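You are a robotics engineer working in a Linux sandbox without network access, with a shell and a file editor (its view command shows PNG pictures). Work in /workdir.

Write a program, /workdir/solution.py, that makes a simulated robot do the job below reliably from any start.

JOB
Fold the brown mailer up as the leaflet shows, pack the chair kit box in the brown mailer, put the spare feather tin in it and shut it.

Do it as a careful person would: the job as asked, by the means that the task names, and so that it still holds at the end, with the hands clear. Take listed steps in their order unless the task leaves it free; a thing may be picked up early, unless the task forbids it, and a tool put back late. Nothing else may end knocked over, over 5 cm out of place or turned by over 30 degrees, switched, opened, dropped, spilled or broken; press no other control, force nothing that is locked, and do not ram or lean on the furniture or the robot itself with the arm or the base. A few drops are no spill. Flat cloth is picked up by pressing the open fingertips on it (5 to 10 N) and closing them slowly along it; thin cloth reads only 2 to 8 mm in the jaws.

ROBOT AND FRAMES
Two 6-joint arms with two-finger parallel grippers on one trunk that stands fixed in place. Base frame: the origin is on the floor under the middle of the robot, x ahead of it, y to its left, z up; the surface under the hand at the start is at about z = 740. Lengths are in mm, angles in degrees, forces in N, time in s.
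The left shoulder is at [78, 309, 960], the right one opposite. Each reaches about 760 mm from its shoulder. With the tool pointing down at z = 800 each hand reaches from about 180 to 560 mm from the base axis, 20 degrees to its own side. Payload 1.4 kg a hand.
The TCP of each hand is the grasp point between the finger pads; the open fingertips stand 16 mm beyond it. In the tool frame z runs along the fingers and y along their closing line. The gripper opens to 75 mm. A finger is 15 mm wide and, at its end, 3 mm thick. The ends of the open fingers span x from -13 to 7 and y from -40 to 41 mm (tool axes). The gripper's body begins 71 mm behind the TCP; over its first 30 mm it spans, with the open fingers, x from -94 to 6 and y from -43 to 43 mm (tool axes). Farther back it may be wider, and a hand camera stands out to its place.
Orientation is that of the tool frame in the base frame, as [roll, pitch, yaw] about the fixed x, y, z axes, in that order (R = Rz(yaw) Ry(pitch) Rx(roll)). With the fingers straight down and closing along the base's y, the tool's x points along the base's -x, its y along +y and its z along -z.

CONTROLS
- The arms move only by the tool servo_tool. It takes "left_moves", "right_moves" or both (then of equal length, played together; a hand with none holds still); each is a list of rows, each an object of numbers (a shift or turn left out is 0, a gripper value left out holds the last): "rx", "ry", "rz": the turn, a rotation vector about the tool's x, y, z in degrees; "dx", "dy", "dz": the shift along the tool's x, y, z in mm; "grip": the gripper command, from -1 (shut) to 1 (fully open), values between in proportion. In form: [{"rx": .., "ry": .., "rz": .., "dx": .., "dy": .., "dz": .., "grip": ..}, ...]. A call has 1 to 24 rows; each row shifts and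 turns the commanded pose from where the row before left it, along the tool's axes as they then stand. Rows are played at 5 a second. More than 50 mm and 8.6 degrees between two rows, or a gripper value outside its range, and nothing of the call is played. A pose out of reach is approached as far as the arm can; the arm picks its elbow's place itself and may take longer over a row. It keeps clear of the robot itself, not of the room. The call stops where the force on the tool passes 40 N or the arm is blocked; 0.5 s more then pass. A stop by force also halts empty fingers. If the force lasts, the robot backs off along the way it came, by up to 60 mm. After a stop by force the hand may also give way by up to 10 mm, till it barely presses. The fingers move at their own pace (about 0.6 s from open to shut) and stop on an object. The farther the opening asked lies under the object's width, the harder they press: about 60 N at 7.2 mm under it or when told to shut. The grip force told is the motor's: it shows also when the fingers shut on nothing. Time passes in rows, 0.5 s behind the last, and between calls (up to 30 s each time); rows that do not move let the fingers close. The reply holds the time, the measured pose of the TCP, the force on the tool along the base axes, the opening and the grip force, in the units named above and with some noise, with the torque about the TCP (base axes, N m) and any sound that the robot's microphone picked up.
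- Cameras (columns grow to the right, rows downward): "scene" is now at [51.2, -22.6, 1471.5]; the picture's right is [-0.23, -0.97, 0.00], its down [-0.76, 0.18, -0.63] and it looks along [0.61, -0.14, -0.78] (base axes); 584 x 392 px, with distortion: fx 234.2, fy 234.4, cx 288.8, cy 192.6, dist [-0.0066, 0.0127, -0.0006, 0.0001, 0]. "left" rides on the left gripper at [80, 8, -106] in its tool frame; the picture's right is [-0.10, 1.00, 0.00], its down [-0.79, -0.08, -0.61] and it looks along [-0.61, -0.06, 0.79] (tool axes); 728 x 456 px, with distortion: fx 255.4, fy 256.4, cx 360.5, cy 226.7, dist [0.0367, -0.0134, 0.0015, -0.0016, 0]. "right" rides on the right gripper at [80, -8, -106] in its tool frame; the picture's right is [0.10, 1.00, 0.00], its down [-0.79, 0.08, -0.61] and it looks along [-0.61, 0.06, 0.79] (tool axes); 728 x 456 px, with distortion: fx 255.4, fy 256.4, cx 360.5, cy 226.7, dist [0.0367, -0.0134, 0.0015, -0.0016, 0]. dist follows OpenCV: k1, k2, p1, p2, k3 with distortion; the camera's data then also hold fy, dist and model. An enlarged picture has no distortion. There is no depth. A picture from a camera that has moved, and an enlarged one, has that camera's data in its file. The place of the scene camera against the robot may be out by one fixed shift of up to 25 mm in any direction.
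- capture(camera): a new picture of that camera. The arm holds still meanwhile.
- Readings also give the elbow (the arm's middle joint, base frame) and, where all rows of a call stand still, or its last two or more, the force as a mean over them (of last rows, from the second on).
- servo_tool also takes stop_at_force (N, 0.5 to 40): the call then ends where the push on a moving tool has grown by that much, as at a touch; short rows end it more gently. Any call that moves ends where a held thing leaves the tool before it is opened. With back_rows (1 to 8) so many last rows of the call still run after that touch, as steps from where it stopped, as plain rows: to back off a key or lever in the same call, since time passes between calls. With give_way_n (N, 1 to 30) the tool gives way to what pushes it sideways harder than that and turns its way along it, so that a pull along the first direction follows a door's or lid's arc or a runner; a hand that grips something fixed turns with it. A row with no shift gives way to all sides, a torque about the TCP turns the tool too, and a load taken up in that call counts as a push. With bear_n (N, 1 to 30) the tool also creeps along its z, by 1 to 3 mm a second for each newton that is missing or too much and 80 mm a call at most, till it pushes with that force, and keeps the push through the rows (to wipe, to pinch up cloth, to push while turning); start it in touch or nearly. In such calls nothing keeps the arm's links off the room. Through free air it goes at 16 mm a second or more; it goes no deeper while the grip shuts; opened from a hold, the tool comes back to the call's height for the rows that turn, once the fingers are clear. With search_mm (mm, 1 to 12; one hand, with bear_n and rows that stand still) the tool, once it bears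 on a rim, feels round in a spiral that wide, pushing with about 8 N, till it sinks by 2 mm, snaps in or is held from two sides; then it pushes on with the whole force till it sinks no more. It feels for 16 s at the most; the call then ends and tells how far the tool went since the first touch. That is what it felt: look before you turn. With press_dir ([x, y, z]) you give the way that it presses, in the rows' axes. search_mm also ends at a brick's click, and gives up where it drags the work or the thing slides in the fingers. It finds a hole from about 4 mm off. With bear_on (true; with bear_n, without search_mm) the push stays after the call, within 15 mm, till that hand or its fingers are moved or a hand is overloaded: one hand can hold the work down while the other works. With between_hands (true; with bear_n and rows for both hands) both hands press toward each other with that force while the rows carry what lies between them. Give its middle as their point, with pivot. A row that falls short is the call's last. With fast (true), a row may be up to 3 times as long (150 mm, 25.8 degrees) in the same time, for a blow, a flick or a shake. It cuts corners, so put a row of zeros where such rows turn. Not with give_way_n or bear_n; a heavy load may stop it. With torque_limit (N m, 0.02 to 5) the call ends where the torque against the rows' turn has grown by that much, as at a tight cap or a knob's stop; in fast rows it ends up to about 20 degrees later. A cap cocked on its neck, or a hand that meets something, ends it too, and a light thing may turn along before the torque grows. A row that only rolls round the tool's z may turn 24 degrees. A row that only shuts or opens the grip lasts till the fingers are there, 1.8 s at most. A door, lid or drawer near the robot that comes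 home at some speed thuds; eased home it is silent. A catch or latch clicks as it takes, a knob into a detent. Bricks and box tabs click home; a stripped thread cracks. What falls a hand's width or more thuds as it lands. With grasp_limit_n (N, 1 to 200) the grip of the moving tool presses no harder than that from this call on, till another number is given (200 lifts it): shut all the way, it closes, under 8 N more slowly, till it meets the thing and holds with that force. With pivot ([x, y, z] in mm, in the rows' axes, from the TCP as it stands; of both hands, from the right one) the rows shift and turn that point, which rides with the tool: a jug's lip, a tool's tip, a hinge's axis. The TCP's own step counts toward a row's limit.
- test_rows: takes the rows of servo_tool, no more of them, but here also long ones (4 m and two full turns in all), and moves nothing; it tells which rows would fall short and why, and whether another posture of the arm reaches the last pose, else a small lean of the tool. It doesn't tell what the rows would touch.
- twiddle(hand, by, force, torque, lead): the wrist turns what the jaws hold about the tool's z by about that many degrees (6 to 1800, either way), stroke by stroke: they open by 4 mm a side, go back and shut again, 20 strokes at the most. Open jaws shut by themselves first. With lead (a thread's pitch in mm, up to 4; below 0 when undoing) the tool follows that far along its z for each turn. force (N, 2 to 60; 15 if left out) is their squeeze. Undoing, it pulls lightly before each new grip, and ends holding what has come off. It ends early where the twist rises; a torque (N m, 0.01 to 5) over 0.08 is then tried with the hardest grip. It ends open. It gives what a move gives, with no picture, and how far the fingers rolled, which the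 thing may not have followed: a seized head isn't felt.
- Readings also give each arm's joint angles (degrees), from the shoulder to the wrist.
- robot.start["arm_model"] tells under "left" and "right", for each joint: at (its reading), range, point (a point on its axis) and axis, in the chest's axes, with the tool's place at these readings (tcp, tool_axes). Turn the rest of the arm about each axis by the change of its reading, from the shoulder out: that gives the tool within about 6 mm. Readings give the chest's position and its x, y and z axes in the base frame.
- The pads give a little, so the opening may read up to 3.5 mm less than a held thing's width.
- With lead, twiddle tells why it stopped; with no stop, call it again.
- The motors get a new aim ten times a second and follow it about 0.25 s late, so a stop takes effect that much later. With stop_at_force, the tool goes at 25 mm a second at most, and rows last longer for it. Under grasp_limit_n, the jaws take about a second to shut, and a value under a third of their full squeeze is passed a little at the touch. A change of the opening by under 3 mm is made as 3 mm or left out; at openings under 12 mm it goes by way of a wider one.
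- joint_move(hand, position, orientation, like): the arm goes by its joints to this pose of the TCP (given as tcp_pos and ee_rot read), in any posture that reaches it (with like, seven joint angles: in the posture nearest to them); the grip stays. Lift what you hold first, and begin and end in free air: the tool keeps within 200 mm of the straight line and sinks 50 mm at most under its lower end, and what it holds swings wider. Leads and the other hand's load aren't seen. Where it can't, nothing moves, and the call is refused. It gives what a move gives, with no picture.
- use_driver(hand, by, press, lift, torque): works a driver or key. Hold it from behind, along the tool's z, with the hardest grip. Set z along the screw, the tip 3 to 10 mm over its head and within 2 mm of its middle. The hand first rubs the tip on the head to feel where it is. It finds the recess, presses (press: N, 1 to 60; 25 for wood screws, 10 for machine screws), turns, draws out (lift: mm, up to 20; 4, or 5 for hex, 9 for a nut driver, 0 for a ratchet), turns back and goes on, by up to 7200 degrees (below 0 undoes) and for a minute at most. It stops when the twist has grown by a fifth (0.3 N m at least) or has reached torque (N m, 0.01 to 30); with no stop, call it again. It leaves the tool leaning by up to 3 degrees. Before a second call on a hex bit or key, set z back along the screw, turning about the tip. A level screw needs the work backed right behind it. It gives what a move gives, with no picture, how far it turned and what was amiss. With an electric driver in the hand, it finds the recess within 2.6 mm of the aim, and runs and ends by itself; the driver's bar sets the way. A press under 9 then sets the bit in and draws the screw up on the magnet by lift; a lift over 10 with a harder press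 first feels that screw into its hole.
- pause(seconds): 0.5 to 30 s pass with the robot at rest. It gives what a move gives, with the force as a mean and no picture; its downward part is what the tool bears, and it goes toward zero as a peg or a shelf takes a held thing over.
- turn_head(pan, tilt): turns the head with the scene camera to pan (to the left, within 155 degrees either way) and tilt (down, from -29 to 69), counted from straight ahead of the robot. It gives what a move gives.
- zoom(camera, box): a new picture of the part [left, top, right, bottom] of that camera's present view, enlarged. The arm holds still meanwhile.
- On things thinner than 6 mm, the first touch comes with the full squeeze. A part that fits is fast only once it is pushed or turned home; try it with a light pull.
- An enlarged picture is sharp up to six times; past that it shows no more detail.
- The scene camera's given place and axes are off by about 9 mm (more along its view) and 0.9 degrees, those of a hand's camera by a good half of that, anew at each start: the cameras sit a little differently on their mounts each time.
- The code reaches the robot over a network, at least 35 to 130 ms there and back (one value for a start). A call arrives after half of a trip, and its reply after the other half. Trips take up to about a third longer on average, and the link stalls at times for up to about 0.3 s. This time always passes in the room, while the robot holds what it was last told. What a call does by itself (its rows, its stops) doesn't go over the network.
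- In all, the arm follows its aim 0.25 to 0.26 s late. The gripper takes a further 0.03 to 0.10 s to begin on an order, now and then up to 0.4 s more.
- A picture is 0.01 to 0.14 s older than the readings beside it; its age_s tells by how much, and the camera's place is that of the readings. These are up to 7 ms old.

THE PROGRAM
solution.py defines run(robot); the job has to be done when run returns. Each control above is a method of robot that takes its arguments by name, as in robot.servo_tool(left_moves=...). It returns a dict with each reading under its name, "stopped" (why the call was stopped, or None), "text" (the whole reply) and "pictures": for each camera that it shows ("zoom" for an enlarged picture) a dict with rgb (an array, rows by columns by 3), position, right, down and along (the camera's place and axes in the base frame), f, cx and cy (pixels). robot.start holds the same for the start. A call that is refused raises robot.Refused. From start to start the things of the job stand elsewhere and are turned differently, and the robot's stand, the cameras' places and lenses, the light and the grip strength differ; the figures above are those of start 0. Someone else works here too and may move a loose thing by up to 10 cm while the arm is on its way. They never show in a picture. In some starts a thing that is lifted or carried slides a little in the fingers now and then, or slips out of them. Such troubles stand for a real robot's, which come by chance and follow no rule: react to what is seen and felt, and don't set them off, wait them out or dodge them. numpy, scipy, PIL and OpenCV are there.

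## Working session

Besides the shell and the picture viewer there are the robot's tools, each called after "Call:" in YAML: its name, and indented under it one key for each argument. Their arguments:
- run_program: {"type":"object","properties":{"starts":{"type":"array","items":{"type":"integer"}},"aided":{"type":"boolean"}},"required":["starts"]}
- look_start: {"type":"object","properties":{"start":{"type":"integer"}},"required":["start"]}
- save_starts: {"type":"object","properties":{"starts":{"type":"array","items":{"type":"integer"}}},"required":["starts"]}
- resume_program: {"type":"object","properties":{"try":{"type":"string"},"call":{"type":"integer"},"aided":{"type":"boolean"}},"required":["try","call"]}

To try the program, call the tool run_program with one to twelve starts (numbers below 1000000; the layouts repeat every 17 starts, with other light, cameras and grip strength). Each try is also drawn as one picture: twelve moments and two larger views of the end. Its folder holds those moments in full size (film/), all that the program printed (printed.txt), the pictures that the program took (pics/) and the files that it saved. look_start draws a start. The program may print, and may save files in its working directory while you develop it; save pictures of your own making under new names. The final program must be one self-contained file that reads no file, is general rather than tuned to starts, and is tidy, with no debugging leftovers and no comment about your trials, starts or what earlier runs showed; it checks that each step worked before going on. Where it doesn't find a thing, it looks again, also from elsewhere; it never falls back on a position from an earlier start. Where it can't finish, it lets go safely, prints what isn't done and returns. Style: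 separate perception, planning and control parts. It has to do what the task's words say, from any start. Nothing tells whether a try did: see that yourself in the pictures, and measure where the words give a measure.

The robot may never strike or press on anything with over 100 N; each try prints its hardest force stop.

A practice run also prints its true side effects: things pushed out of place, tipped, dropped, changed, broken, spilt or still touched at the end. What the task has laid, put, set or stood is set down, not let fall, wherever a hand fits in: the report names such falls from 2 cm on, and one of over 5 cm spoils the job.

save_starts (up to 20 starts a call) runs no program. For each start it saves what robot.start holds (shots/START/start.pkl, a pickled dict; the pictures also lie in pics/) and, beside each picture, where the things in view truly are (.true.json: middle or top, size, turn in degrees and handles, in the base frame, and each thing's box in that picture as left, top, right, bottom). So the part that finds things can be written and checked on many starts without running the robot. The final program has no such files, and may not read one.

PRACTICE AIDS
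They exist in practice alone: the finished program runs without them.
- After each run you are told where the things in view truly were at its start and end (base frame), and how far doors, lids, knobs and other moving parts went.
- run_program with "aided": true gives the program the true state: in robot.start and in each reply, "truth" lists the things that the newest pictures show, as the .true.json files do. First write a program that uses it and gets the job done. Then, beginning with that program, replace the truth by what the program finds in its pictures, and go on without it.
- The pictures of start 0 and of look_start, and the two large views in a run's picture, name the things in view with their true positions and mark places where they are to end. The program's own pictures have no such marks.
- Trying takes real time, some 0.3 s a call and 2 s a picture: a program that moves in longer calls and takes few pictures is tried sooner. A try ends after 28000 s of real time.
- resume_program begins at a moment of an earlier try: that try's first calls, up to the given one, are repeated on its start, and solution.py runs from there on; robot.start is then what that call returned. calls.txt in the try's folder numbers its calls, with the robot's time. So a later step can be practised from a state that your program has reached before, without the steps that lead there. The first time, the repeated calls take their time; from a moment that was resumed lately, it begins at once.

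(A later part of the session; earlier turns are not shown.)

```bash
        """From the start, before anything is known of the room: towards the shoulder, then out of the camera's view."""
        (p, R), centre = self.pose(hand), shoulder(hand)
        out = (p - centre) * [1, 1, 0]
        near = centre + out * min(1, 270 / norm(out)) + (max(p[2], 990) - centre[2]) * Z
        self.travel(hand, [solve(hand, (near, R)), PARKED[hand]], 75)

    def back_off(self, hand):
        """Out of whatever touch the hand is in: the load off, the fingers a little wider, and back the way they point."""
        p, R = self.pose(hand)
        width = self.width(hand)
        opening = min(75, width + 22) if width > 1 else 0
        aims = straight(self.aims[hand], Aim(p, R, self.aims[hand].opening), 12, 5) + [Aim(p, R, opening)] * 4
        self.play(hand, aims + straight(aims[-1], Aim(p - 60 * R[:, 2] + 15 * Z, R, opening), 15, 5), pinching=True)


Hold = namedtuple('Hold', 'clamp spot angles')


class Hands:
    """What all steps need: ways through free air, a hold on the mailer, and putting it and the goods where they suit."""

    def __init__(self, rig, eyes):
        self.rig, self.eyes = rig, eyes
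        self.planner = Planner(rig.calibrations, eyes.room)
        self.random = np.random.default_rng(0)
        self.hold = None

    def move(self, hand, keys, *pace, **options):
        """Through keys of the mailer's frame."""
        self.rig.move(hand, [placed(key, self.eyes.spot) for key in keys], *pace, **options)

    def move_hold(self, keys, *pace):
        self.rig.move(self.hold.clamp.hand, [placed(key, self.hold.spot) for key in keys], *pace)

    def space(self, hand, but=None):
        goods = [name for name in self.eyes.room.goods if name != but]
        return Space(self.planner, hand, self.eyes.spot, self.eyes.angles, self.rig.shape(OTHER[hand]), goods)

    def go(self, hand, q, opening):
        start = solve(hand, self.rig.aims[hand][:2])
        self.rig.travel(hand, self.space(hand).route(start, q, max(opening, self.rig.width(hand)), self.random), opening)

    def go_to(self, hand, key):
        self.go(hand, joint_aim(self.rig.calibrations[hand], placed(key, self.eyes.spot))[0], key.width)

    def approach(self, hand, key):
        """Goes to a key; a mailer that no hand holds is then checked to be still in its place."""
        spot = self.eyes.spot
        self.go_to(hand, key)
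        if not self.hold:
            self.eyes.look()
            if apart(spot, self.eyes.spot) > 14:
                raise Trouble('the mailer has moved')

    def parked(self, hand):
        return np.abs(solve(hand, self.rig.aims[hand][:2]) - PARKED[hand]).max() < 4

    def park(self, *hands):
        for hand in hands:
            if not self.parked(hand):
                self.go(hand, PARKED[hand], self.rig.aims[hand].opening)

    def calibrate(self, hand):
        spot, sightings = self.eyes.spot, []
        for q in self.planner.viewpoints(hand, self.eyes.mounts[hand], spot, self.random):
            if len(sightings) < SIGHTINGS:
                self.go(hand, q, 75)
                with suppress(Trouble):
                    sightings.append(self.eyes.sighting(hand))
        self.park(hand)
        self.eyes.look()
        if apart(spot, self.eyes.spot) > 6 or len(sightings) < SIGHTINGS - 3:
            raise Trouble('the blank has moved, or was seen too seldom')
        calibration, misfit = fit_calibration(hand, sightings)
        if np.median(misfit) > 2:
            raise Trouble('the sightings disagree')
        self.rig.calibrations[hand] = calibration

    # ------------------------------------------------------------ holding and moving the mailer

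    def let_go(self):
        if self.hold:
            above, astride = clamp_entry(self.hold.clamp, self.hold.angles)
            self.move_hold([self.hold.clamp.key, astride, above], 14)
            self.eyes.angles['front'], self.hold = self.hold.angles['front'], None

    def stand_clear(self):
        """Both hands away from the table, and a new look at all that is on it."""
        if not all(map(self.parked, SIDE)):
            self.let_go()
            self.park(*SIDE)
            self.eyes.look(springy(self.eyes.angles, 10))
            self.eyes.look_at_goods(list(self.eyes.room.goods))

    def take(self, clamp):
        if self.hold and self.hold.clamp == clamp:
            return
        self.stand_clear()
        above, astride = clamp_entry(clamp, self.eyes.angles)
        self.approach(clamp.hand, above)
        self.hold = Hold(clamp, self.eyes.spot, dict(self.eyes.angles))
        self.move(clamp.hand, [above, astride, clamp.key], 14, grasp_limit_n=40)
        if not 1 < self.rig.grip(clamp.hand, 0, 3) < clamp.key.width + 5:
            raise Trouble('the fingers missed the wall')
        self.move_hold([pinned(clamp.key)], 5)
        if clamp.wall == 'front':
            self.eyes.angles['front'] = 90
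        self.eyes.look()

    def carry(self, end):
        """Takes the held mailer to a spot, just off the table."""
        key, start = self.hold.clamp.key, self.hold.spot
        goal = start + end - self.eyes.spot
        way = [placed(shifted(key, 10 * Z), spot) for spot in np.linspace(start, goal, int(apart(start, goal) / 20) + 2)]
        self.rig.move(self.hold.clamp.hand, [placed(key, start)] + way + [placed(k, goal) for k in (key, pinned(key))], 20, 4)
        self.hold, self.eyes.spot = self.hold._replace(spot=goal), end
        self.eyes.look({name: reach for name, reach in springy(self.eyes.angles, 6).items() if name != 'front'})

    def prepare(self, stage):
        """Puts the mailer where the stage has room, the goods out of its way, and the holding hand in its place."""
        planner, best, carried = self.planner, self.planner.best_spot(stage), 0
        for _ in range(9):
            spot, shape, held = self.eyes.spot, self.eyes.angles, self.hold and self.hold.clamp
            clamp, end = None, spot
            if not planner.will_do(stage, spot, best, carried):
                locked = [side_clamp('right')] if is_locked(shape, -1) else []
                clamp, end = planner.carries([c for c in (held, stage.clamp) if c] + locked + FRONT_CLAMPS, shape, spot, best)[0]
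            goods = planner.in_the_way(lambda names: planner.margin(stage, best if clamp else spot, names))
            if clamp:
                goods += planner.in_the_way(lambda names: planner.leg_margin(clamp.hand, [clamp.key], shape, spot, end, names))
            if goods:
                self.set_aside(goods[0])
            elif clamp:
                self.take(clamp)
                self.park(OTHER[clamp.hand])
                self.carry(end)
                carried += end is best
            elif held == stage.clamp:
                return
            elif stage.clamp:
                self.take(stage.clamp)
            else:
                self.stand_clear()
        raise Trouble('the mailer could not be put in place')

    def place_blank(self):
        """Slides the flat blank under two fingertips till a hand can get at its front wall; gives the stance for that."""
        planner = self.planner
        for _ in range(10):
            spot, shape = self.eyes.spot, self.eyes.angles
            stance, goal = planner.front_wall_place(spot)
            goods = planner.in_the_way(lambda names: planner.margin(front_wall_stage(stance), goal, names))
            distance = norm(goal - spot)
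            if distance > 0:
                way = (goal - spot) / distance
                end = spot + way * min(1.2 * distance + 8, 110)
                hand, key = planner.drag(shape, spot, end)
                goods += planner.in_the_way(lambda names: planner.leg_margin(hand, [key], shape, spot, end, names))
            if goods:
                self.set_aside(goods[0])
            elif distance == 0:
                self.park(OTHER[stance.hand])
                return stance
            else:
                self.park(OTHER[hand])
                self.approach(hand, shifted(key, 30 * Z))
                pull = [placed(key, at)._replace(force=key.force + 3 * way) for at in (self.eyes.spot, end)]
                lift = [placed(k, end) for k in (key, shifted(key, 3 * Z), shifted(key, 60 * Z))]
                self.rig.move(hand, [placed(k, self.eyes.spot) for k in touch_down(key)] + pull + lift, 9)
                self.eyes.spot = spot + 0.7 * (end - spot)
                self.eyes.look(reach=40)
        raise Trouble('the blank could not be slid into place')

    # ------------------------------------------------------------ the goods

    def pick_up(self, name, ends):
        """Grasps a good with the left hand; gives the keys that take it on to the best of these ends."""
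        self.stand_clear()
        keys, spot = self.space('left', name).carry(name, ends), self.eyes.room.goods[name]
        hover, point = shifted(opened(keys[0], 75), 70 * Z), on_table(spot)[0]
        self.go('left', joint_aim(self.rig.calibrations['left'], hover)[0], 75)
        seen = self.eyes.good_near(self.eyes.hand_view('left')[0], name, point, 14)
        if seen is None or abs(wrap(seen[2] - spot[2], 180)) > 12:
            raise Trouble(f'the {name} is not where it was')
        grasp, lift = (tipped(key, rot(Z, wrap(seen[2] - spot[2], 180)), point, (seen - spot) * [1, 1, 0]) for key in keys[:2])
        self.rig.move('left', [shifted(opened(grasp, 75), 35 * Z), opened(grasp, 75)], 14)
        if abs(self.rig.grip('left', 0, 6, grasp_limit_n=GRIP_FORCE[name]) - SIZES[name][1] + 1) > 4:
            raise Trouble(f'the {name} is not in the fingers')
        return [lift] + keys[2:]

    def set_down(self, key):
        self.rig.move('left', [shifted(key, 18 * Z)], 15)
        self.rig.move('left', [key], 4)
        free = opened(key, key.width + 9)
        self.rig.grip('left', free.width, 3)
        self.rig.move('left', [shifted(free, 100 * Z)], 15)

    def set_aside(self, name):
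        keys = self.pick_up(name, [([point + 30 * Z, point - 2 * Z], None) for point in self.planner.parking_places(name)])
        self.rig.move('left', keys[:-1], 22)
        self.set_down(keys[-1])
        self.eyes.room.goods[name] = vec(*keys[-1].p[:2], np.degrees(np.arctan2(*keys[-1].R[1::-1, 0])) if name == 'kit' else 0)
        self.stand_clear()

    def recover(self):
        """Frees both hands, the working one first, and looks at everything anew."""
        holder = self.hold and self.hold.clamp.hand
        for hand in sorted(SIDE, key=lambda hand: hand == holder):
            with suppress(Trouble):
                if hand == holder:
                    self.let_go()
                elif not self.parked(hand):
                    self.rig.back_off(hand)
        if self.hold:
            self.hold = None
            self.rig.back_off(holder)
        with suppress(Trouble):
            self.eyes.look(springy(self.eyes.angles, 60))
        self.park(*SIDE)
        self.eyes.look(springy(self.eyes.angles, 60))
        self.eyes.look_at_goods(list(self.eyes.room.goods))
E
cat > src/e_job.py <<'E'


# ======================================================================================
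# The job
# ======================================================================================

Step = namedtuple('Step', 'title action done tries')


class Job:
    def __init__(self, robot):
        self.rig = Rig(robot)
        self.eyes = Eyes(robot, self.rig)
        self.hands, self.packed = None, {}

    def angle(self, name):
        return self.eyes.angles.get(name, 0)

    def steps(self):
        def hinge(title, action, name, angle, tries=3):
            return Step(title, action, lambda: self.angle(name) >= angle, tries)
        steps = [Step(f'calibrate the {hand} hand', lambda hand=hand: self.hands.calibrate(hand),
                      lambda hand=hand: self.rig.calibrations[hand].fitted, 3) for hand in SIDE]
        steps += [hinge('fold the front wall up', self.fold_front_wall, 'front', 58, 10),
                  hinge('fold the back wall up', self.fold_back_wall, 'back', 78, 4)]
        for side in ('right', 'left'):
            s = SIDE[side]
            steps += [hinge(f'fold the {side} {ear} in', partial(self.fold_ear, (ear, s)), (ear, s), 74, 4) for ear in ('front ear', 'back ear')]
            steps += [Step(f'lock the {side} wall', partial(self.fold_side, s), lambda s=s: is_locked(self.eyes.angles, s), 4)]
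        steps += [hinge('crease the tuck flap', self.fold_tuck, 'tuck', 58)]
        steps += [Step(f'pack the {name}', partial(self.pack, name), lambda name=name: name in self.packed, 5) for name in ('kit', 'tin')]
        steps += [hinge(f'fold the {side} wing in', partial(self.fold_wing, s), ('wing', s), 91, 4) for side, s in SIDE.items()]
        return steps + [hinge('shut the lid', self.shut_lid, 'lid', 86, 4)]

    def attempt(self, step):
        for _ in range(step.tries):
            if step.done():
                break
            try:
                step.action()
            except Trouble as trouble:
                print(f'Trouble in the step "{step.title}": {trouble}')
                self.hands.recover()
        return step.done()

    def survey(self):
        for hand in SIDE:
            self.rig.stow(hand)
        for pan, tilt in ((0, 60), (-8, 55), (8, 64), (-25, 55), (20, 50)):
            with suppress(Trouble):
                self.eyes.survey(pan, tilt)
                self.hands = Hands(self.rig, self.eyes)
                return
        raise Trouble('the mailer, the leaflet, the kit box and the tin were not all found')

    # ------------------------------------------------------------ the walls

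    def fold_front_wall(self):
        stance = self.hands.place_blank()
        before = self.angle('front')
        bend = self.crack_front_wall(stance) if before < 10 else self.roll_front_wall(stance)
        self.eyes.look({'front': 22}, [{'front': 0.55 * bend}, {'front': before}])

    def crack_front_wall(self, stance):
        hand, stand = stance.hand, crack_stand(stance)
        self.hands.approach(hand, shifted(stand, 40 * Z))
        for lean, seconds in ((22, 0.5), (LEAN, 3)):
            self.hands.move(hand, touch_down(stand), 7)
            self.rig.grip(hand, WALL - 4.5, 4, grasp_limit_n=28)
            keys = crack_keys(stance, self.rig.grip(hand, 0, 2, grasp_limit_n=10), lean)
            self.hands.move(hand, keys, 8, 3, pinching=True)
            self.rig.pause(seconds)
            self.rig.grip(hand, stand.width, 2)
            self.hands.move(hand, [shifted(stand, 8 * Z)])
        self.hands.move(hand, [shifted(stand, 70 * Z)], 25)
        return LEAN + 4

    def roll_front_wall(self, stance):
        hand, (stand, stroke) = stance.hand, fold_keys(stance, self.angle('front'))
        self.hands.approach(hand, shifted(stand, 70 * Z))
        self.hands.move(hand, touch_down(stand) + stroke, 8, 4.5, pinching=True, grasp_limit_n=10)
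        self.rig.pause(4)
        free = opened(stroke[-1], 75)
        self.hands.move(hand, [stroke[-1], free._replace(force=-6 * Z), shifted(free, 3 * Z), shifted(free, 55 * Z),
                               shifted(opened(stand, 75), 85 * Z)], 18, pinching=True)
        return stroke[-1].card['front']

    def press_on(self, key):
        self.hands.go_to('left', shifted(key, 45 * Z))
        self.hands.move('left', touch_down(key), 9)

    def lift_off(self, key):
        self.hands.move('left', [shifted(key, -3 * Z), shifted(key, 5 * Z), shifted(key, 85 * Z)], 16)

    def lever_under_lid(self):
        """The left hand tilts the blank by its front wall, so that the right one can get under the lid and raise it."""
        hands, entry = self.hands, rod_entry()
        hands.approach('right', entry[0])
        hands.move_hold([LIFT_CLAMP.key, LIFTED], 14, 4)
        hands.move('right', entry, 15)
        hands.move_hold([shifted(LIFT_CLAMP.key, vec(-3, 0, 3))], 12, 4)
        hands.let_go()
        self.eyes.look({'back': 10, 'lid': 12, 'front': 15}, [{'back': 6}])
        self.press_on(BASE_HOLD)
        hands.move('right', [rod_key(*row) for row in ROD[:5]] + [rod_at(angle) for angle in (65, 50, 36)], 16)
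        self.lift_off(BASE_HOLD)
        self.eyes.look({'back': 12, 'lid': 12, 'front': 10}, [{'back': 40}, {'back': 0}])
        if self.angle('back') < 20:
            raise Trouble('the finger missed the lid')

    def fold_back_wall(self):
        hands = self.hands
        hands.prepare(STAGES['back'])
        if self.angle('back') < 25:
            self.lever_under_lid()
        else:
            hands.let_go()
            behind = rod_at(max(self.angle('back') - 15, 20))
            hands.approach('right', drawn_back(behind, 90))
            hands.move('right', [behind], 15)
        self.press_on(FLAP_HOLD)
        hands.move('right', [rod_key(*row) for row in ROD if row[0] > self.angle('back')], 14)
        hands.move('right', overbend_keys(), 8)
        self.rig.pause(7)
        hands.move('right', overbend_keys(((160, 66, 0), (140, 85, 0))) + [rod_at(angle) for angle in (120, 108, 95, 80, 72)]
                   + [drawn_back(rod_at(72), 90)], 22)
        self.lift_off(FLAP_HOLD)
        ears = {('back ear', s): -29 for s in (1, -1)}
        self.eyes.angles.update({'back': 88, **ears})
        hands.park('left')
        self.eyes.look(springy(self.eyes.angles, 22))

    def fold_ear(self, name):
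        hands, hand = self.hands, STAGES[name].hand
        hands.prepare(STAGES[name])
        stroke = ear_keys(name, self.eyes.angles)
        hands.approach(hand, drawn_back(stroke[0], 30))
        hands.move(hand, stroke, 10)
        self.rig.pause(5)
        back = [eased(key) for key in ear_keys(name, {**self.eyes.angles, name: 50})[-2:0:-1]]
        hands.move(hand, back + [drawn_back(back[-1], 70)], 15)
        self.eyes.look({name: 25, 'back': 6}, [{name: 86}, {}])

    def set_back_wall_upright(self):
        keys = upright_keys(self.angle('back'))
        self.hands.approach('right', drawn_back(keys[0], 30))
        self.hands.move('right', keys, 6)
        self.rig.pause(1)
        self.hands.move('right', [eased(keys[1]), keys[0], drawn_back(keys[0], 50)])
        self.eyes.look({'back': 8})

    def fold_side(self, s):
        hands, stage = self.hands, STAGES['inner', s]
        hand, entry, (reach, rolled, off) = stage.hand, flap_entry(s), lock_keys(s)
        hands.prepare(stage)
        if s < 0 and self.angle('back') < 87:
            self.set_back_wall_upright()
        hands.approach(hand, entry[0])
        hands.move_hold([flap_lift(stage.clamp, s)], 5, 1)
        hands.move(hand, entry, 9)
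        hands.move_hold([stage.clamp.key, pinned(stage.clamp.key)], 4)
        self.eyes.look({('outer', s): 8})
        hands.move(hand, roll_keys(s), 9, pinching=True, grasp_limit_n=15)
        hands.move(hand, reach, 4, pinching=True, grasp_limit_n=60)
        self.rig.grip(hand, 0, 3, pinching=True, grasp_limit_n=22)
        hands.move(hand, rolled, 8, 2, pinching=True)
        hands.move(hand, [off, drawn_back(off, 70)], 12, 4, pinching=True)
        hands.park(hand)
        parts = [(part, s) for part in ('outer', 'top', 'inner')]
        self.eyes.look({'back': 4, ('wing', s): 20, **dict.fromkeys(parts, 12)}, [locked_side(s), dict.fromkeys(parts, 52), {}])

    # ------------------------------------------------------------ the goods and the lid

    def fold_tuck(self):
        hands = self.hands
        hands.prepare(STAGES['tuck'])
        astride = opened(tuck_key(self.eyes.angles), 40)
        hands.approach('left', drawn_back(astride, 60))
        hands.move('left', [astride], 15)
        if self.rig.grip('left', 0, 5, grasp_limit_n=30) < 1:
            raise Trouble('the fingers missed the tuck flap')
        hands.move('left', [key for key in tuck_keys() if key.card['tuck'] > self.angle('tuck')])
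        self.rig.pause(4)
        back = tuck_keys(((-52, 110), (-35, 80)))
        hands.move('left', back)
        self.rig.grip('left', 45, 3)
        hands.move('left', [drawn_back(opened(back[-1], 45), 70)], 20)
        self.eyes.look({'back': 4, 'lid': 15, 'tuck': 22}, [{'lid': -24, 'tuck': 72}])

    def pack(self, name):
        hands, eyes = self.hands, self.eyes
        hands.prepare(STAGES['pack'])
        hands.stand_clear()
        keys = hands.pick_up(name, [(apply(on_table(eyes.spot), packing_way(SLOTS[name])), eyes.spot[2] - 90)])
        self.rig.move('left', keys[:-1], 22)
        hands.set_down(keys[-1])
        del eyes.room.goods[name]
        hands.stand_clear()
        place = on_table(eyes.spot)
        seen = eyes.good_near(eyes.close_up(apply(place, card_points(eyes.angles))), name, chain(place, (SLOTS[name], np.eye(3)))[0], 25)
        if seen is not None:
            self.packed[name] = chain(inverse(place), on_table(seen))[0]

    def fold_wing(self, s):
        hands, name = self.hands, ('wing', s)
        hand = STAGES[name].hand
        hands.prepare(STAGES[name])
        stroke = wing_keys(s, self.eyes.angles)
        hands.approach(hand, shifted(stroke[0], s * 38 * Y))
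        hands.move(hand, stroke, 10)
        self.rig.pause(4)
        back = [eased(key) for key in wing_keys(s, {**self.eyes.angles, name: 70})[-2:0:-1]]
        hands.move(hand, back + [shifted(drawn_back(back[-1], 60), s * 20 * Y)], 15)
        self.eyes.look({name: 20, 'lid': 12, 'tuck': 10}, [{name: 100}, {}])

    def shut_lid(self):
        hands = self.hands
        hands.prepare(STAGES['lid'])
        stroke = shut_keys(self.eyes.angles)
        hands.approach('left', shifted(stroke[0], 35 * Z))
        hands.move('left', stroke, 7, 4, pinching=True, grasp_limit_n=15)
        self.rig.pause(4)
        hands.move('left', [shifted(stroke[-1], 5 * Z), shifted(stroke[-1], 70 * Z)], 10)
        self.eyes.angles.update({'lid': 91, 'tuck': 88, ('wing', 1): 90, ('wing', -1): 90})
        hands.park('left')
        self.eyes.look({'lid': 15}, [{}, {'lid': 55}, {'lid': 20}])


def run(robot):
    job = Job(robot)
    todo = job.steps()
    try:
        job.survey()
        while todo and job.attempt(todo[0]):
            del todo[0]
    except (Trouble, robot.Refused) as trouble:
        print('Giving up:', trouble)
    if job.hands:
        with suppress(Trouble, robot.Refused):
            job.hands.let_go()
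            job.hands.park(*SIDE)
    print('Not done: ' + '; '.join(step.title for step in todo) if todo else 'The mailer is folded, packed and shut.')
E
python - <<'E'
def sub(p,*pairs):
    s=open(p).read()
    for a,b in pairs:
        assert a in s,(p,a)
        s=s.replace(a,b)
    open(p,'w').write(s)
sub('/workdir/src/a_model.py',("from collections import namedtuple\n","from collections import namedtuple\nfrom contextlib import suppress\nfrom functools import partial\n"),
('''def panel_poses(angles):''','''def is_locked(angles, s):
    return angles.get(('outer', s), 0) > 82 and angles.get(('top', s), 0) + angles.get(('inner', s), 0) > 160


def springy(angles, reach):
    """The hinges that a touch may have moved, each with this reach."""
    names = ['front'] if angles.get('back', 0) < 3 else ['back', 'lid', 'tuck', ('wing', 1), ('wing', -1)]
    for s in (1, -1):
        if 'back' in names and not is_locked(angles, s):
            names += ['front', ('front ear', s), ('back ear', s)]
    return dict.fromkeys(names, reach)


def panel_poses(angles):'''))
sub('/workdir/src/b_zeyes.py',("def look(self, loose=None, guesses=({},)):","def look(self, loose=None, guesses=({},), reach=12):"),("loose or {}, (12, 4))","loose or {}, (reach, 2 + reach / 6))"))
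sub('/workdir/src/c_keys.py',("SLOTS = {","GRIP_FORCE = {'kit': 20, 'tin': 15}\nSLOTS = {"))
E
cat > src/z_dev.py <<'E'


# ---------------------------------------------------------------- DEV TAIL
import pickle, time, glob, os, traceback
np.set_printoptions(precision=1, suppress=True, linewidth=190)
DEV = dict(n=0, truth=None, G=None, states={}, log=[], t0=time.time())
def pname(n):
    w=n.replace('brown mailer','').split();s={'left':1,'right':-1}.get(w[0]);r=' '.join(w[1:] if s else w)
    r={'front wall':'front','back wall':'back','tuck flap':'tuck','outer wall':'outer','wall top':'top','inner wall':'inner','lid wing':'wing'}.get(r,r)
    return (r,s) if s else r
def short(n): return n[:2] if isinstance(n,str) else 'rl'[n[1]>0]+''.join(w[0] for w in n[0].split())
def tidy(s): return re.sub(r'\[ ','[',re.sub(r'\.(?=[ \]])','',re.sub(' +',' ',s)))
LOG=open('dev.txt','w')
def say(*a):
    LOG.write(tidy(' '.join(map(str,a)))+'\n');LOG.flush()
class Spy:
    def __init__(s,robot): s.r=robot;s.start=robot.start;s.Refused=robot.Refused
    def __getattr__(s,name):
        def call(**k):
            DEV['n']+=1;r=getattr(s.r,name)(**k)
            if r.get('truth'): DEV['truth']=r['truth']
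            if 'time_s' in r: DEV['time']=r['time_s']
            if name=='servo_tool':
                for l in r['text'].split('\n'):
                    if re.search('stopped|heard|out of reach|refused',l): say('   >>',DEV['n'],l[:170])
            return r
        return call
def truth_spot(name='brown mailer'):
    t=[t for t in DEV['truth'] or [] if t['name']==name]
    if not t: return None
    s=vec(*t[0]['centre'][:2],t[0]['yaw']+90*(name=='brown mailer'))
    if DEV['G'] is None: return s
    return vec(*chain(DEV['G'],on_table(s))[0][:2],wrap(s[2]+rvec(DEV['G'][1])[2]))
def truth_angles(): return {pname(t['name']):t['now'] for t in DEV['truth'] or [] if 'now' in t}
def report(eyes):
    T=truth_angles();s=truth_spot();o=[]
    for n in PANELS:
        b=eyes.angles.get(n,0)
        if abs(b)>2 or abs(T.get(n,0))>2: o.append('%s%.0f'%(short(n),b)+('(%.0f)'%T[n] if n in T and abs(T[n]-b)>2.5 else '?'*(bool(T) and n not in T)))
    return '%s%s %s'%(eyes.spot.round(),'' if s is None else ' e%s'%(eyes.spot-s),' '.join(o))
_track=track_mailer
def track_mailer(*a):
    t=_track(*a);DEV['fits'].append('%.2f'%t.fit);return t
DEV['fits']=[]
_look=Eyes.look
def look(s,*a,**k):
    DEV['fits']=[]
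    try: _look(s,*a,**k)
    finally: say('  look',DEV['n'],'/'.join(DEV['fits']),report(s))
Eyes.look=look
_survey=Eyes.survey
def survey(s,*a):
    try: _survey(s,*a)
    except Trouble as e: say('survey',a,e);raise
    t=truth_spot()
    if t is not None: DEV['G']=chain(on_table(s.spot),inverse(on_table(t)))
    say('survey',s.spot,'leaflet',s.room.leaflet,'table',s.room.table,s.room.goods)
Eyes.survey=survey
_good=spot_good
def spot_good(view,name,*a,**k):
    s,f=_good(view,name,*a,**k);t=truth_spot({'kit':'chair kit box','tin':'spare feather tin'}[name])
    say('   good',DEV['n'],name,s.round(),'%.2f'%f,'' if t is None else 'e%s'%vec(*(s-t)[:2],wrap(s[2]-t[2],180)*(name=='kit')));return s,f
_fit=fit_calibration
def fit_calibration(h,S):
    c,m=_fit(h,S);say('  cal',h,len(S),'misfit',m,'offsets',c.values[0],'base',c.values[4]);return c,m
_sight=Eyes.sighting
def sighting(s,h):
    try: return _sight(s,h)
    except Trouble as e: say('   sighting',DEV['n'],e);raise
Eyes.sighting=sighting
_play=Rig.play
def play(s,hand,aims,**k):
    try: _play(s,hand,aims,**k)
    finally:
        if DEV.get('eyes') is not None and DEV['eyes'].spot is not None:
            P=inverse(on_table(DEV['eyes'].spot));c=s.calibrations[hand];a=chain(P,c.posture(solve(hand,s.pose(hand)))[:2]);b=chain(P,c.posture(solve(hand,s.aims[hand][:2]))[:2])
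            fr=[f for f in traceback.extract_stack() if f.name not in('play','move','grip','move_hold','travel','go','go_to')][-1]
            say('     .',DEV['n'],fr.name,hand[0],len(aims),'tip',(a[0]+a[1]@TIP).round(),'lead',(b[0]+b[1]@TIP-a[0]-a[1]@TIP).round(),'%.1f'%norm(rvec(a[1].T@b[1])),'F',(P[1]@s.reading[hand+'_force']).round(),'w',s.width(hand))
Rig.play=play
for _n in ('take','carry','set_aside','recover'):
    def _wrap(f,n):
        def g(s,*a): say('  ',n,DEV['n'],*[tuple(x) if isinstance(x,tuple) else x for x in a]);return f(s,*a)
        return g
    setattr(Hands,_n,_wrap(getattr(Hands,_n),_n))
def plain(job,index):
    e,h=job.eyes,job.hands
    return dict(index=index,cal={k:c.values if c.fitted else None for k,c in job.rig.calibrations.items()},aims={k:tuple(a) for k,a in job.rig.aims.items()},
      reading={k:v for k,v in job.rig.reading.items() if k not in('pictures','truth')},mounts=e.mounts,fix=e.fix,wide=(e.wide.picture,e.wide.pose),spot=e.spot,angles=dict(e.angles),
      room=(e.room.table,e.room.leaflet,dict(e.room.goods)),hold=h.hold and (tuple(h.hold.clamp),)+tuple(h.hold[1:]),packed=dict(job.packed),G=DEV['G'])
def restore(robot,S):
    job=Job.__new__(Job);real=robot.start;robot.start=dict(S['reading'],pictures={h:S['wide'][0] for h in SIDE});job.__init__(robot);e=job.eyes
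    for k,v in S['cal'].items():
        if v is not None: job.rig.calibrations[k]=Calibration(k,v)
    job.rig.aims={k:Aim(*a) for k,a in S['aims'].items()};e.mounts,e.fix,e.spot,e.angles=S['mounts'],S['fix'],S['spot'],S['angles']
    e.wide=View(*S['wide']).balance(TABLE_MIDDLE);e.room=Room(*S['room'][:2]);e.room.goods=S['room'][2];job.hands=Hands(job.rig,e)
    job.hands.hold=S['hold'] and Hold(Clamp(*S['hold'][0]),*S['hold'][1:]);job.packed=S['packed'];DEV['G']=S['G'];return job
def run(robot):
    robot=Spy(robot);index=0
    if CFG.get('resume'):
        name,call=CFG['resume'];S=pickle.load(open(glob.glob('/workdir/runs/%s*/states.pkl'%name)[0],'rb'))[call];DEV['n']=call;job=restore(robot,S);index=S['index']
    else:
        job=Job(robot);job.survey()
    DEV['eyes']=job.eyes;steps=job.steps();fails=0
    def wrap_step(i,st):
        def action():
            nonlocal fails
            DEV['states'][DEV['n']]=plain(job,i);pickle.dump(DEV['states'],open('states.pkl','wb'))
            say('STEP',i,st.title,'call',DEV['n'],'t=%s'%DEV.get('time'),'real %.0f'%(time.time()-DEV['t0']));print(i,end=' ')
            try: st.action()
            except Trouble as e:
                say('TROUBLE',DEV['n'],e,[f.name for f in traceback.extract_tb(e.__traceback__)][2:]);fails+=1
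                if fails>CFG.get('fails',99): raise SystemExit('trouble %s'%e)
                raise
        return st._replace(action=action)
    try:
        if CFG.get('test'): return CFG['test'](job)
        for i in range(index,min(len(steps),CFG.get('until',99))):
            if not job.attempt(wrap_step(i,steps[i])): print('FAILED',steps[i].title);break
        else:
            DEV['states'][DEV['n']]=plain(job,i+1);pickle.dump(DEV['states'],open('states.pkl','wb'));print('DONE')
    except (Trouble,SystemExit) as e: print('GAVE UP',e);say(traceback.format_exc()[-600:])
    say('END',DEV['n'],DEV.get('time'),'real %.0f'%(time.time()-DEV['t0']));print(tidy(report(job.eyes)))
E
cat > build.sh <<'E'
#!/bin/bash
# usage: build.sh            -> final;   build.sh "dict(until=3)" -> dev
cd /workdir
python - "$1" <<'P'
import glob,sys
s='\n\n\n'.join(open(f).read().strip('\n') for f in sorted(glob.glob('src/[a-e]_*.py')))+'\n'
if sys.argv[1]: s+=open('src/z_dev.py').read()+'\n'+(sys.argv[1] if 'CFG' in sys.argv[1] else 'CFG = '+sys.argv[1])+'\n'
open('solution.py','w').write(s);compile(s,'solution.py','exec')
P
E
cat > log.sh <<'E'
#!/bin/bash
# log.sh RUN [all]
for f in /workdir/runs/$1*/dev.txt; do echo "== $f"; if [ -n "$2" ]; then cat $f; else grep -v '^ \. ' $f; fi; done | cut -c1-210
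E
chmod +x build.sh log.sh; ./build.sh "dict(until=3,fails=0)"; python -m pyflakes solution.py 2>&1 | head; cd work; sed -i 's/g=P.spot_for(st,s);/g=P.best_spot(st);g=s if P.will_do(st,s,g,0) else g;/; s/for k in GOODS/for k in SIZES/; s/\[id(k) for k in cl\].index(id(c))/cl.index(c)/' t.py; sed -i 's/for n in GOODS/for n in SIZES/; /^def mesh/d; /^def detail/,$d' lay.py; cat >> lay.py <<'E'
def detail(P,hand,key,shape,spot):
    place,c=on_table(spot),P.calibrations[hand];q,aim=joint_aim(c,key,place);pts,r=arm_shape(hand,c.posture(q),key.width)
    m=np.minimum(q-JOINT_RANGE[:,0],JOINT_RANGE[:,1]-q);g=P.room.gap(pts)-r;zz=(pts[:,2]-r-740)[r>0]
    cg=card_gap(stacked(panel_poses({**shape,**key.card})),apply(inverse(place),pts[-ARM_BALLS:]))-r[-ARM_BALLS:]
    return 'j%d %.0f/%.0f trunk %.0f room %.0f low %.0f(%d) card %.0f(%d)'%(m.argmin()+1,m.min(),joint_margin(aim),trunk_gap(hand,aim,key.width),g.min(),zz.min(),zz.argmin(),cg.min(),cg.argmin())
def explain(P,st,spot,lim=8):
    spot=np.array(spot,float);print(' card %.0f'%P.card_margin(st.shape,spot[None])[0])
    for h,ks,b in((st.hand,st.keys,st.holds[-1] if st.holds else None),(OTHER[st.hand],st.holds,None)):
        for i,k in enumerate(ks):
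            m=P.key_margin(h,k,st.shape,spot[None],(),b)[0]
            if m<lim: print(' ',h,i,k.p.round(),'%.0f'%m,detail(P,h,k,st.shape,spot))
E
timeout 200 python - <<'E'
exec(open('load.py').read());exec(open('lay.py').read())
P=planner(0)
for n,st in STAGES.items():
    print(n);explain(P,st,st.best)
E
```

```text
python3.13: No module named pyflakes
back
 card 12
('front ear', -1)
 card 42
('back ear', -1)
 card 42
  right 0 [  92. -130.   44.] -4 j4 -4/-4 trunk 253 room 173 low 102(14) card 50(16)
  right 1 [  84. -116.   18.] 6 j4 6/6 trunk 240 room 181 low 77(14) card 46(16)
('inner', -1)
 card 42
  right 17 [   3. -111.   13.] -19 j3 24/24 trunk 50 room 298 low 51(5) card 26(2)
  right 19 [ 81. -88.  42.] 4 j4 9/9 trunk 239 room 195 low 82(14) card 2(8)
('front ear', 1)
 card 42
('back ear', 1)
 card 42
('inner', 1)
 card 42
  left 17 [  3. 111.  13.] -6 j4 43/43 trunk 43 room 226 low 51(5) card 24(5)
tuck
 card 42
pack
 card 30
  left 0 [  0. -26.   9.] 6 j3 35/35 trunk 152 room 234 low 98(5) card 4(1)
  left 2 [ 0. 57.  9.] -4 j4 60/60 trunk 128 room 229 low 98(5) card -6(2)
('wing', 1)
 card 22
('wing', -1)
 card 22
lid
 card 12
```

Call:
run_program:
  starts: [17,19]
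  aided: true

```text
start 17: the program ran to its end; ended at 80 s after 64 calls; force stops 1, the hardest at 40 N; side effects: mailer front is still touched; picture: runs/093_start17/film.png
truly, at the start (base frame, mm): brown mailer middle [408.0, -193.0, 741.0], turned -100.0 degrees; chair kit box middle [512.0, 184.0, 751.0], turned -18.0 degrees; brown mailer inside top [412.0, -193.0, 743.0], turned -100.0 degrees; spare feather tin middle [347.0, 88.0, 749.0], turned -21.0 degrees; brown mailer front wall middle [326.0, -178.0, 741.0], turned to 0.0 degrees (shut 90.0, open 0.0); brown mailer right front ear middle [306.0, -299.0, 741.0], turned to -0.0 degrees (shut 90.0, open 0.0); brown mailer right outer wall middle [384.0, -327.0, 741.0], turned to -0.0 degrees (shut 90.0, open 0.0); brown mailer right wall top middle [378.0, -362.0, 741.0], turned to -0.0 degrees (shut 90.0, open 0.0); brown mailer left front ear middle [349.0, -58.0, 741.0], turned to -0.0 degrees (shut 90.0, open 0.0); brown mailer back wall middle [491.0, -208.0, 741.0], turned to -0.0 degrees (shut 90.0, open 0.0); brown mailer right back ear middle [468.0, -328.0, 741.0], turned to 0.0 degrees (shut 90.0, open 0.0); brown mailer right inner wall middle [372.0, -396.0, 741.0], turned to -0.0 degrees (shut 90.0, open 0.0); brown mailer left outer wall middle [433.0, -59.0, 741.0], turned to -0.0 degrees (shut 90.0, open 0.0); brown mailer left wall top middle [439.0, -24.0, 741.0], turned to -0.0 degrees (shut 90.0, open 0.0); brown mailer left back ear middle [511.0, -87.0, 741.0], turned to 0.0 degrees (shut 90.0, open 0.0); brown mailer lid middle [572.0, -222.0, 741.0], turned to -0.0 degrees (shut 90.0, open 0.0)
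truly, at the end (base frame, mm): brown mailer middle [414.0, -192.0, 742.0], turned -101.0 degrees; chair kit box middle [512.0, 184.0, 751.0], turned -18.0 degrees; brown mailer inside top [418.0, -192.0, 743.0], turned -101.0 degrees; spare feather tin middle [347.0, 88.0, 749.0], turned -21.0 degrees; brown mailer right front ear middle [311.0, -297.0, 742.0], turned to 0.1 degrees (shut 90.0, open 0.0); brown mailer front wall middle [332.0, -176.0, 742.0], turned to 0.8 degrees (shut 90.0, open 0.0); brown mailer right outer wall middle [389.0, -325.0, 742.0], turned to 0.4 degrees (shut 90.0, open 0.0); brown mailer right wall top middle [383.0, -360.0, 742.0], turned to -0.0 degrees (shut 90.0, open 0.0); brown mailer right inner wall middle [376.0, -395.0, 742.0], turned to -0.0 degrees (shut 90.0, open 0.0); brown mailer right back ear middle [473.0, -327.0, 742.0], turned to 0.0 degrees (shut 90.0, open 0.0); brown mailer left front ear middle [355.0, -56.0, 742.0], turned to 0.0 degrees (shut 90.0, open 0.0); brown mailer back wall middle [497.0, -207.0, 742.0], turned to -0.0 degrees (shut 90.0, open 0.0); brown mailer left outer wall middle [439.0, -58.0, 742.0], turned to 0.0 degrees (shut 90.0, open 0.0); brown mailer left wall top middle [446.0, -23.0, 742.0], turned to -0.0 degrees (shut 90.0, open 0.0); brown mailer left back ear middle [518.0, -86.0, 742.0], turned to -0.0 degrees (shut 90.0, open 0.0); brown mailer right lid wing middle [556.0, -336.0, 742.0], turned to 0.0 degrees (shut 90.0, open 0.0)
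truly, parts that move: brown mailer front wall turns from 90 (shut) to 0 (open) degrees: 0 at the start, 0 to 0.8 on the way, 0.8 at the end; brown mailer right front ear turns from 90 (shut) to 0 (open) degrees: -0 at the start, -0 to 0.1 on the way, 0.1 at the end; brown mailer right outer wall turns from 90 (shut) to 0 (open) degrees: -0 at the start, -0 to 0.4 on the way, 0.4 at the end; brown mailer right wall top turns from 90 (shut) to 0 (open) degrees: -0 at the start, -0 to -0 on the way, -0 at the end; brown mailer left front ear turns from 90 (shut) to 0 (open) degrees: -0 at the start, -0 to -0 on the way, 0 at the end; brown mailer back wall turns from 90 (shut) to 0 (open) degrees: -0 at the start, -0 to -0 on the way, -0 at the end; brown mailer right back ear turns from 90 (shut) to 0 (open) degrees: 0 at the start, 0 to 0 on the way, 0 at the end; brown mailer right inner wall turns from 90 (shut) to 0 (open) degrees: -0 at the start, -0 to -0 on the way, -0 at the end
0 1 2 GAVE UP trouble the right hand was stopped: stopped in row 2 (right hand): the force on the tool passed its limit at 40 N (the readings are from after the stop); the commanded pose is now the measured one
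[419 -189 -10] e[-5.2 -1 1 ]

start 19: the program ran to its end; ended at 231 s after 114 calls; force stops 0; side effects: none; picture: runs/093_start19/film.png
truly, at the start (base frame, mm): brown mailer middle [306.0, -139.0, 741.0], turned -99.0 degrees; chair kit box middle [374.0, 238.0, 751.0], turned 49.0 degrees; brown mailer inside top [310.0, -140.0, 743.0], turned -99.0 degrees; spare feather tin middle [234.0, 107.0, 749.0], turned 80.0 degrees; brown mailer left inner wall middle [338.0, 65.0, 741.0], turned to 0.0 degrees (shut 90.0, open 0.0); brown mailer left wall top middle [332.0, 31.0, 741.0], turned to 0.0 degrees (shut 90.0, open 0.0); brown mailer left outer wall middle [327.0, -5.0, 741.0], turned to 0.0 degrees (shut 90.0, open 0.0); brown mailer left front ear middle [243.0, -5.0, 741.0], turned to -0.0 degrees (shut 90.0, open 0.0); brown mailer left back ear middle [406.0, -31.0, 741.0], turned to 0.0 degrees (shut 90.0, open 0.0); brown mailer front wall middle [223.0, -126.0, 741.0], turned to -0.0 degrees (shut 90.0, open 0.0); brown mailer back wall middle [389.0, -152.0, 741.0], turned to -0.0 degrees (shut 90.0, open 0.0); brown mailer right outer wall middle [285.0, -273.0, 741.0], turned to -0.0 degrees (shut 90.0, open 0.0); brown mailer right front ear middle [206.0, -247.0, 742.0], turned to 0.0 degrees (shut 90.0, open 0.0); brown mailer left lid wing middle [488.0, -50.0, 741.0], turned to 0.0 degrees (shut 90.0, open 0.0); mailer leaflet middle [580.0, 190.0, 873.0], turned -92.0 degrees; brown mailer right back ear middle [369.0, -273.0, 742.0], turned to 0.0 degrees (shut 90.0, open 0.0)
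truly, at the end (base frame, mm): brown mailer middle [331.0, -160.0, 742.0], turned -98.0 degrees; chair kit box middle [374.0, 238.0, 751.0], turned 49.0 degrees; brown mailer inside top [335.0, -160.0, 743.0], turned -98.0 degrees; spare feather tin middle [234.0, 107.0, 749.0], turned 80.0 degrees; brown mailer front wall middle [270.0, -151.0, 772.0], turned to 71.9 degrees (shut 90.0, open 0.0); brown mailer left front ear middle [287.0, -30.0, 771.0], turned to 0.0 degrees (shut 90.0, open 0.0); brown mailer left outer wall middle [350.0, -25.0, 742.0], turned to 0.2 degrees (shut 90.0, open 0.0); brown mailer left wall top middle [355.0, 11.0, 742.0], turned to -0.1 degrees (shut 90.0, open 0.0); brown mailer right front ear middle [253.0, -273.0, 771.0], turned to 0.0 degrees (shut 90.0, open 0.0); brown mailer back wall middle [414.0, -171.0, 742.0], turned to -0.0 degrees (shut 90.0, open 0.0); brown mailer left back ear middle [430.0, -50.0, 742.0], turned to 0.0 degrees (shut 90.0, open 0.0); brown mailer left inner wall middle [360.0, 45.0, 742.0], turned to -0.0 degrees (shut 90.0, open 0.0); brown mailer right outer wall middle [312.0, -294.0, 742.0], turned to 0.1 degrees (shut 90.0, open 0.0); brown mailer right back ear middle [396.0, -293.0, 742.0], turned to 0.2 degrees (shut 90.0, open 0.0); brown mailer right wall top middle [307.0, -330.0, 742.0], turned to -0.1 degrees (shut 90.0, open 0.0); brown mailer lid middle [496.0, -183.0, 742.0], turned to 0.0 degrees (shut 90.0, open 0.0)
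truly, parts that move: brown mailer left inner wall turns from 90 (shut) to 0 (open) degrees: 0 at the start, 0 to 0 on the way, -0 at the end; brown mailer left wall top turns from 90 (shut) to 0 (open) degrees: 0 at the start, -0.1 to 0 on the way, -0.1 at the end; brown mailer left outer wall turns from 90 (shut) to 0 (open) degrees: 0 at the start, 0 to 0.6 on the way, 0.2 at the end; brown mailer left front ear turns from 90 (shut) to 0 (open) degrees: -0 at the start, -0 to -0 on the way, 0 at the end; brown mailer left back ear turns from 90 (shut) to 0 (open) degrees: 0 at the start, 0 to 0 on the way, 0 at the end; brown mailer front wall turns from 90 (shut) to 0 (open) degrees: -0 at the start, -0 to 126.4 on the way, 71.9 at the end; brown mailer back wall turns from 90 (shut) to 0 (open) degrees: -0 at the start, -0 to -0 on the way, -0 at the end; brown mailer right outer wall turns from 90 (shut) to 0 (open) degrees: -0 at the start, -0 to 0.2 on the way, 0.1 at the end
0 1 2 2 2 2 2 DONE
[349 -152 -7] e[0.6 -0.4 -0.1] fr69(72)
```

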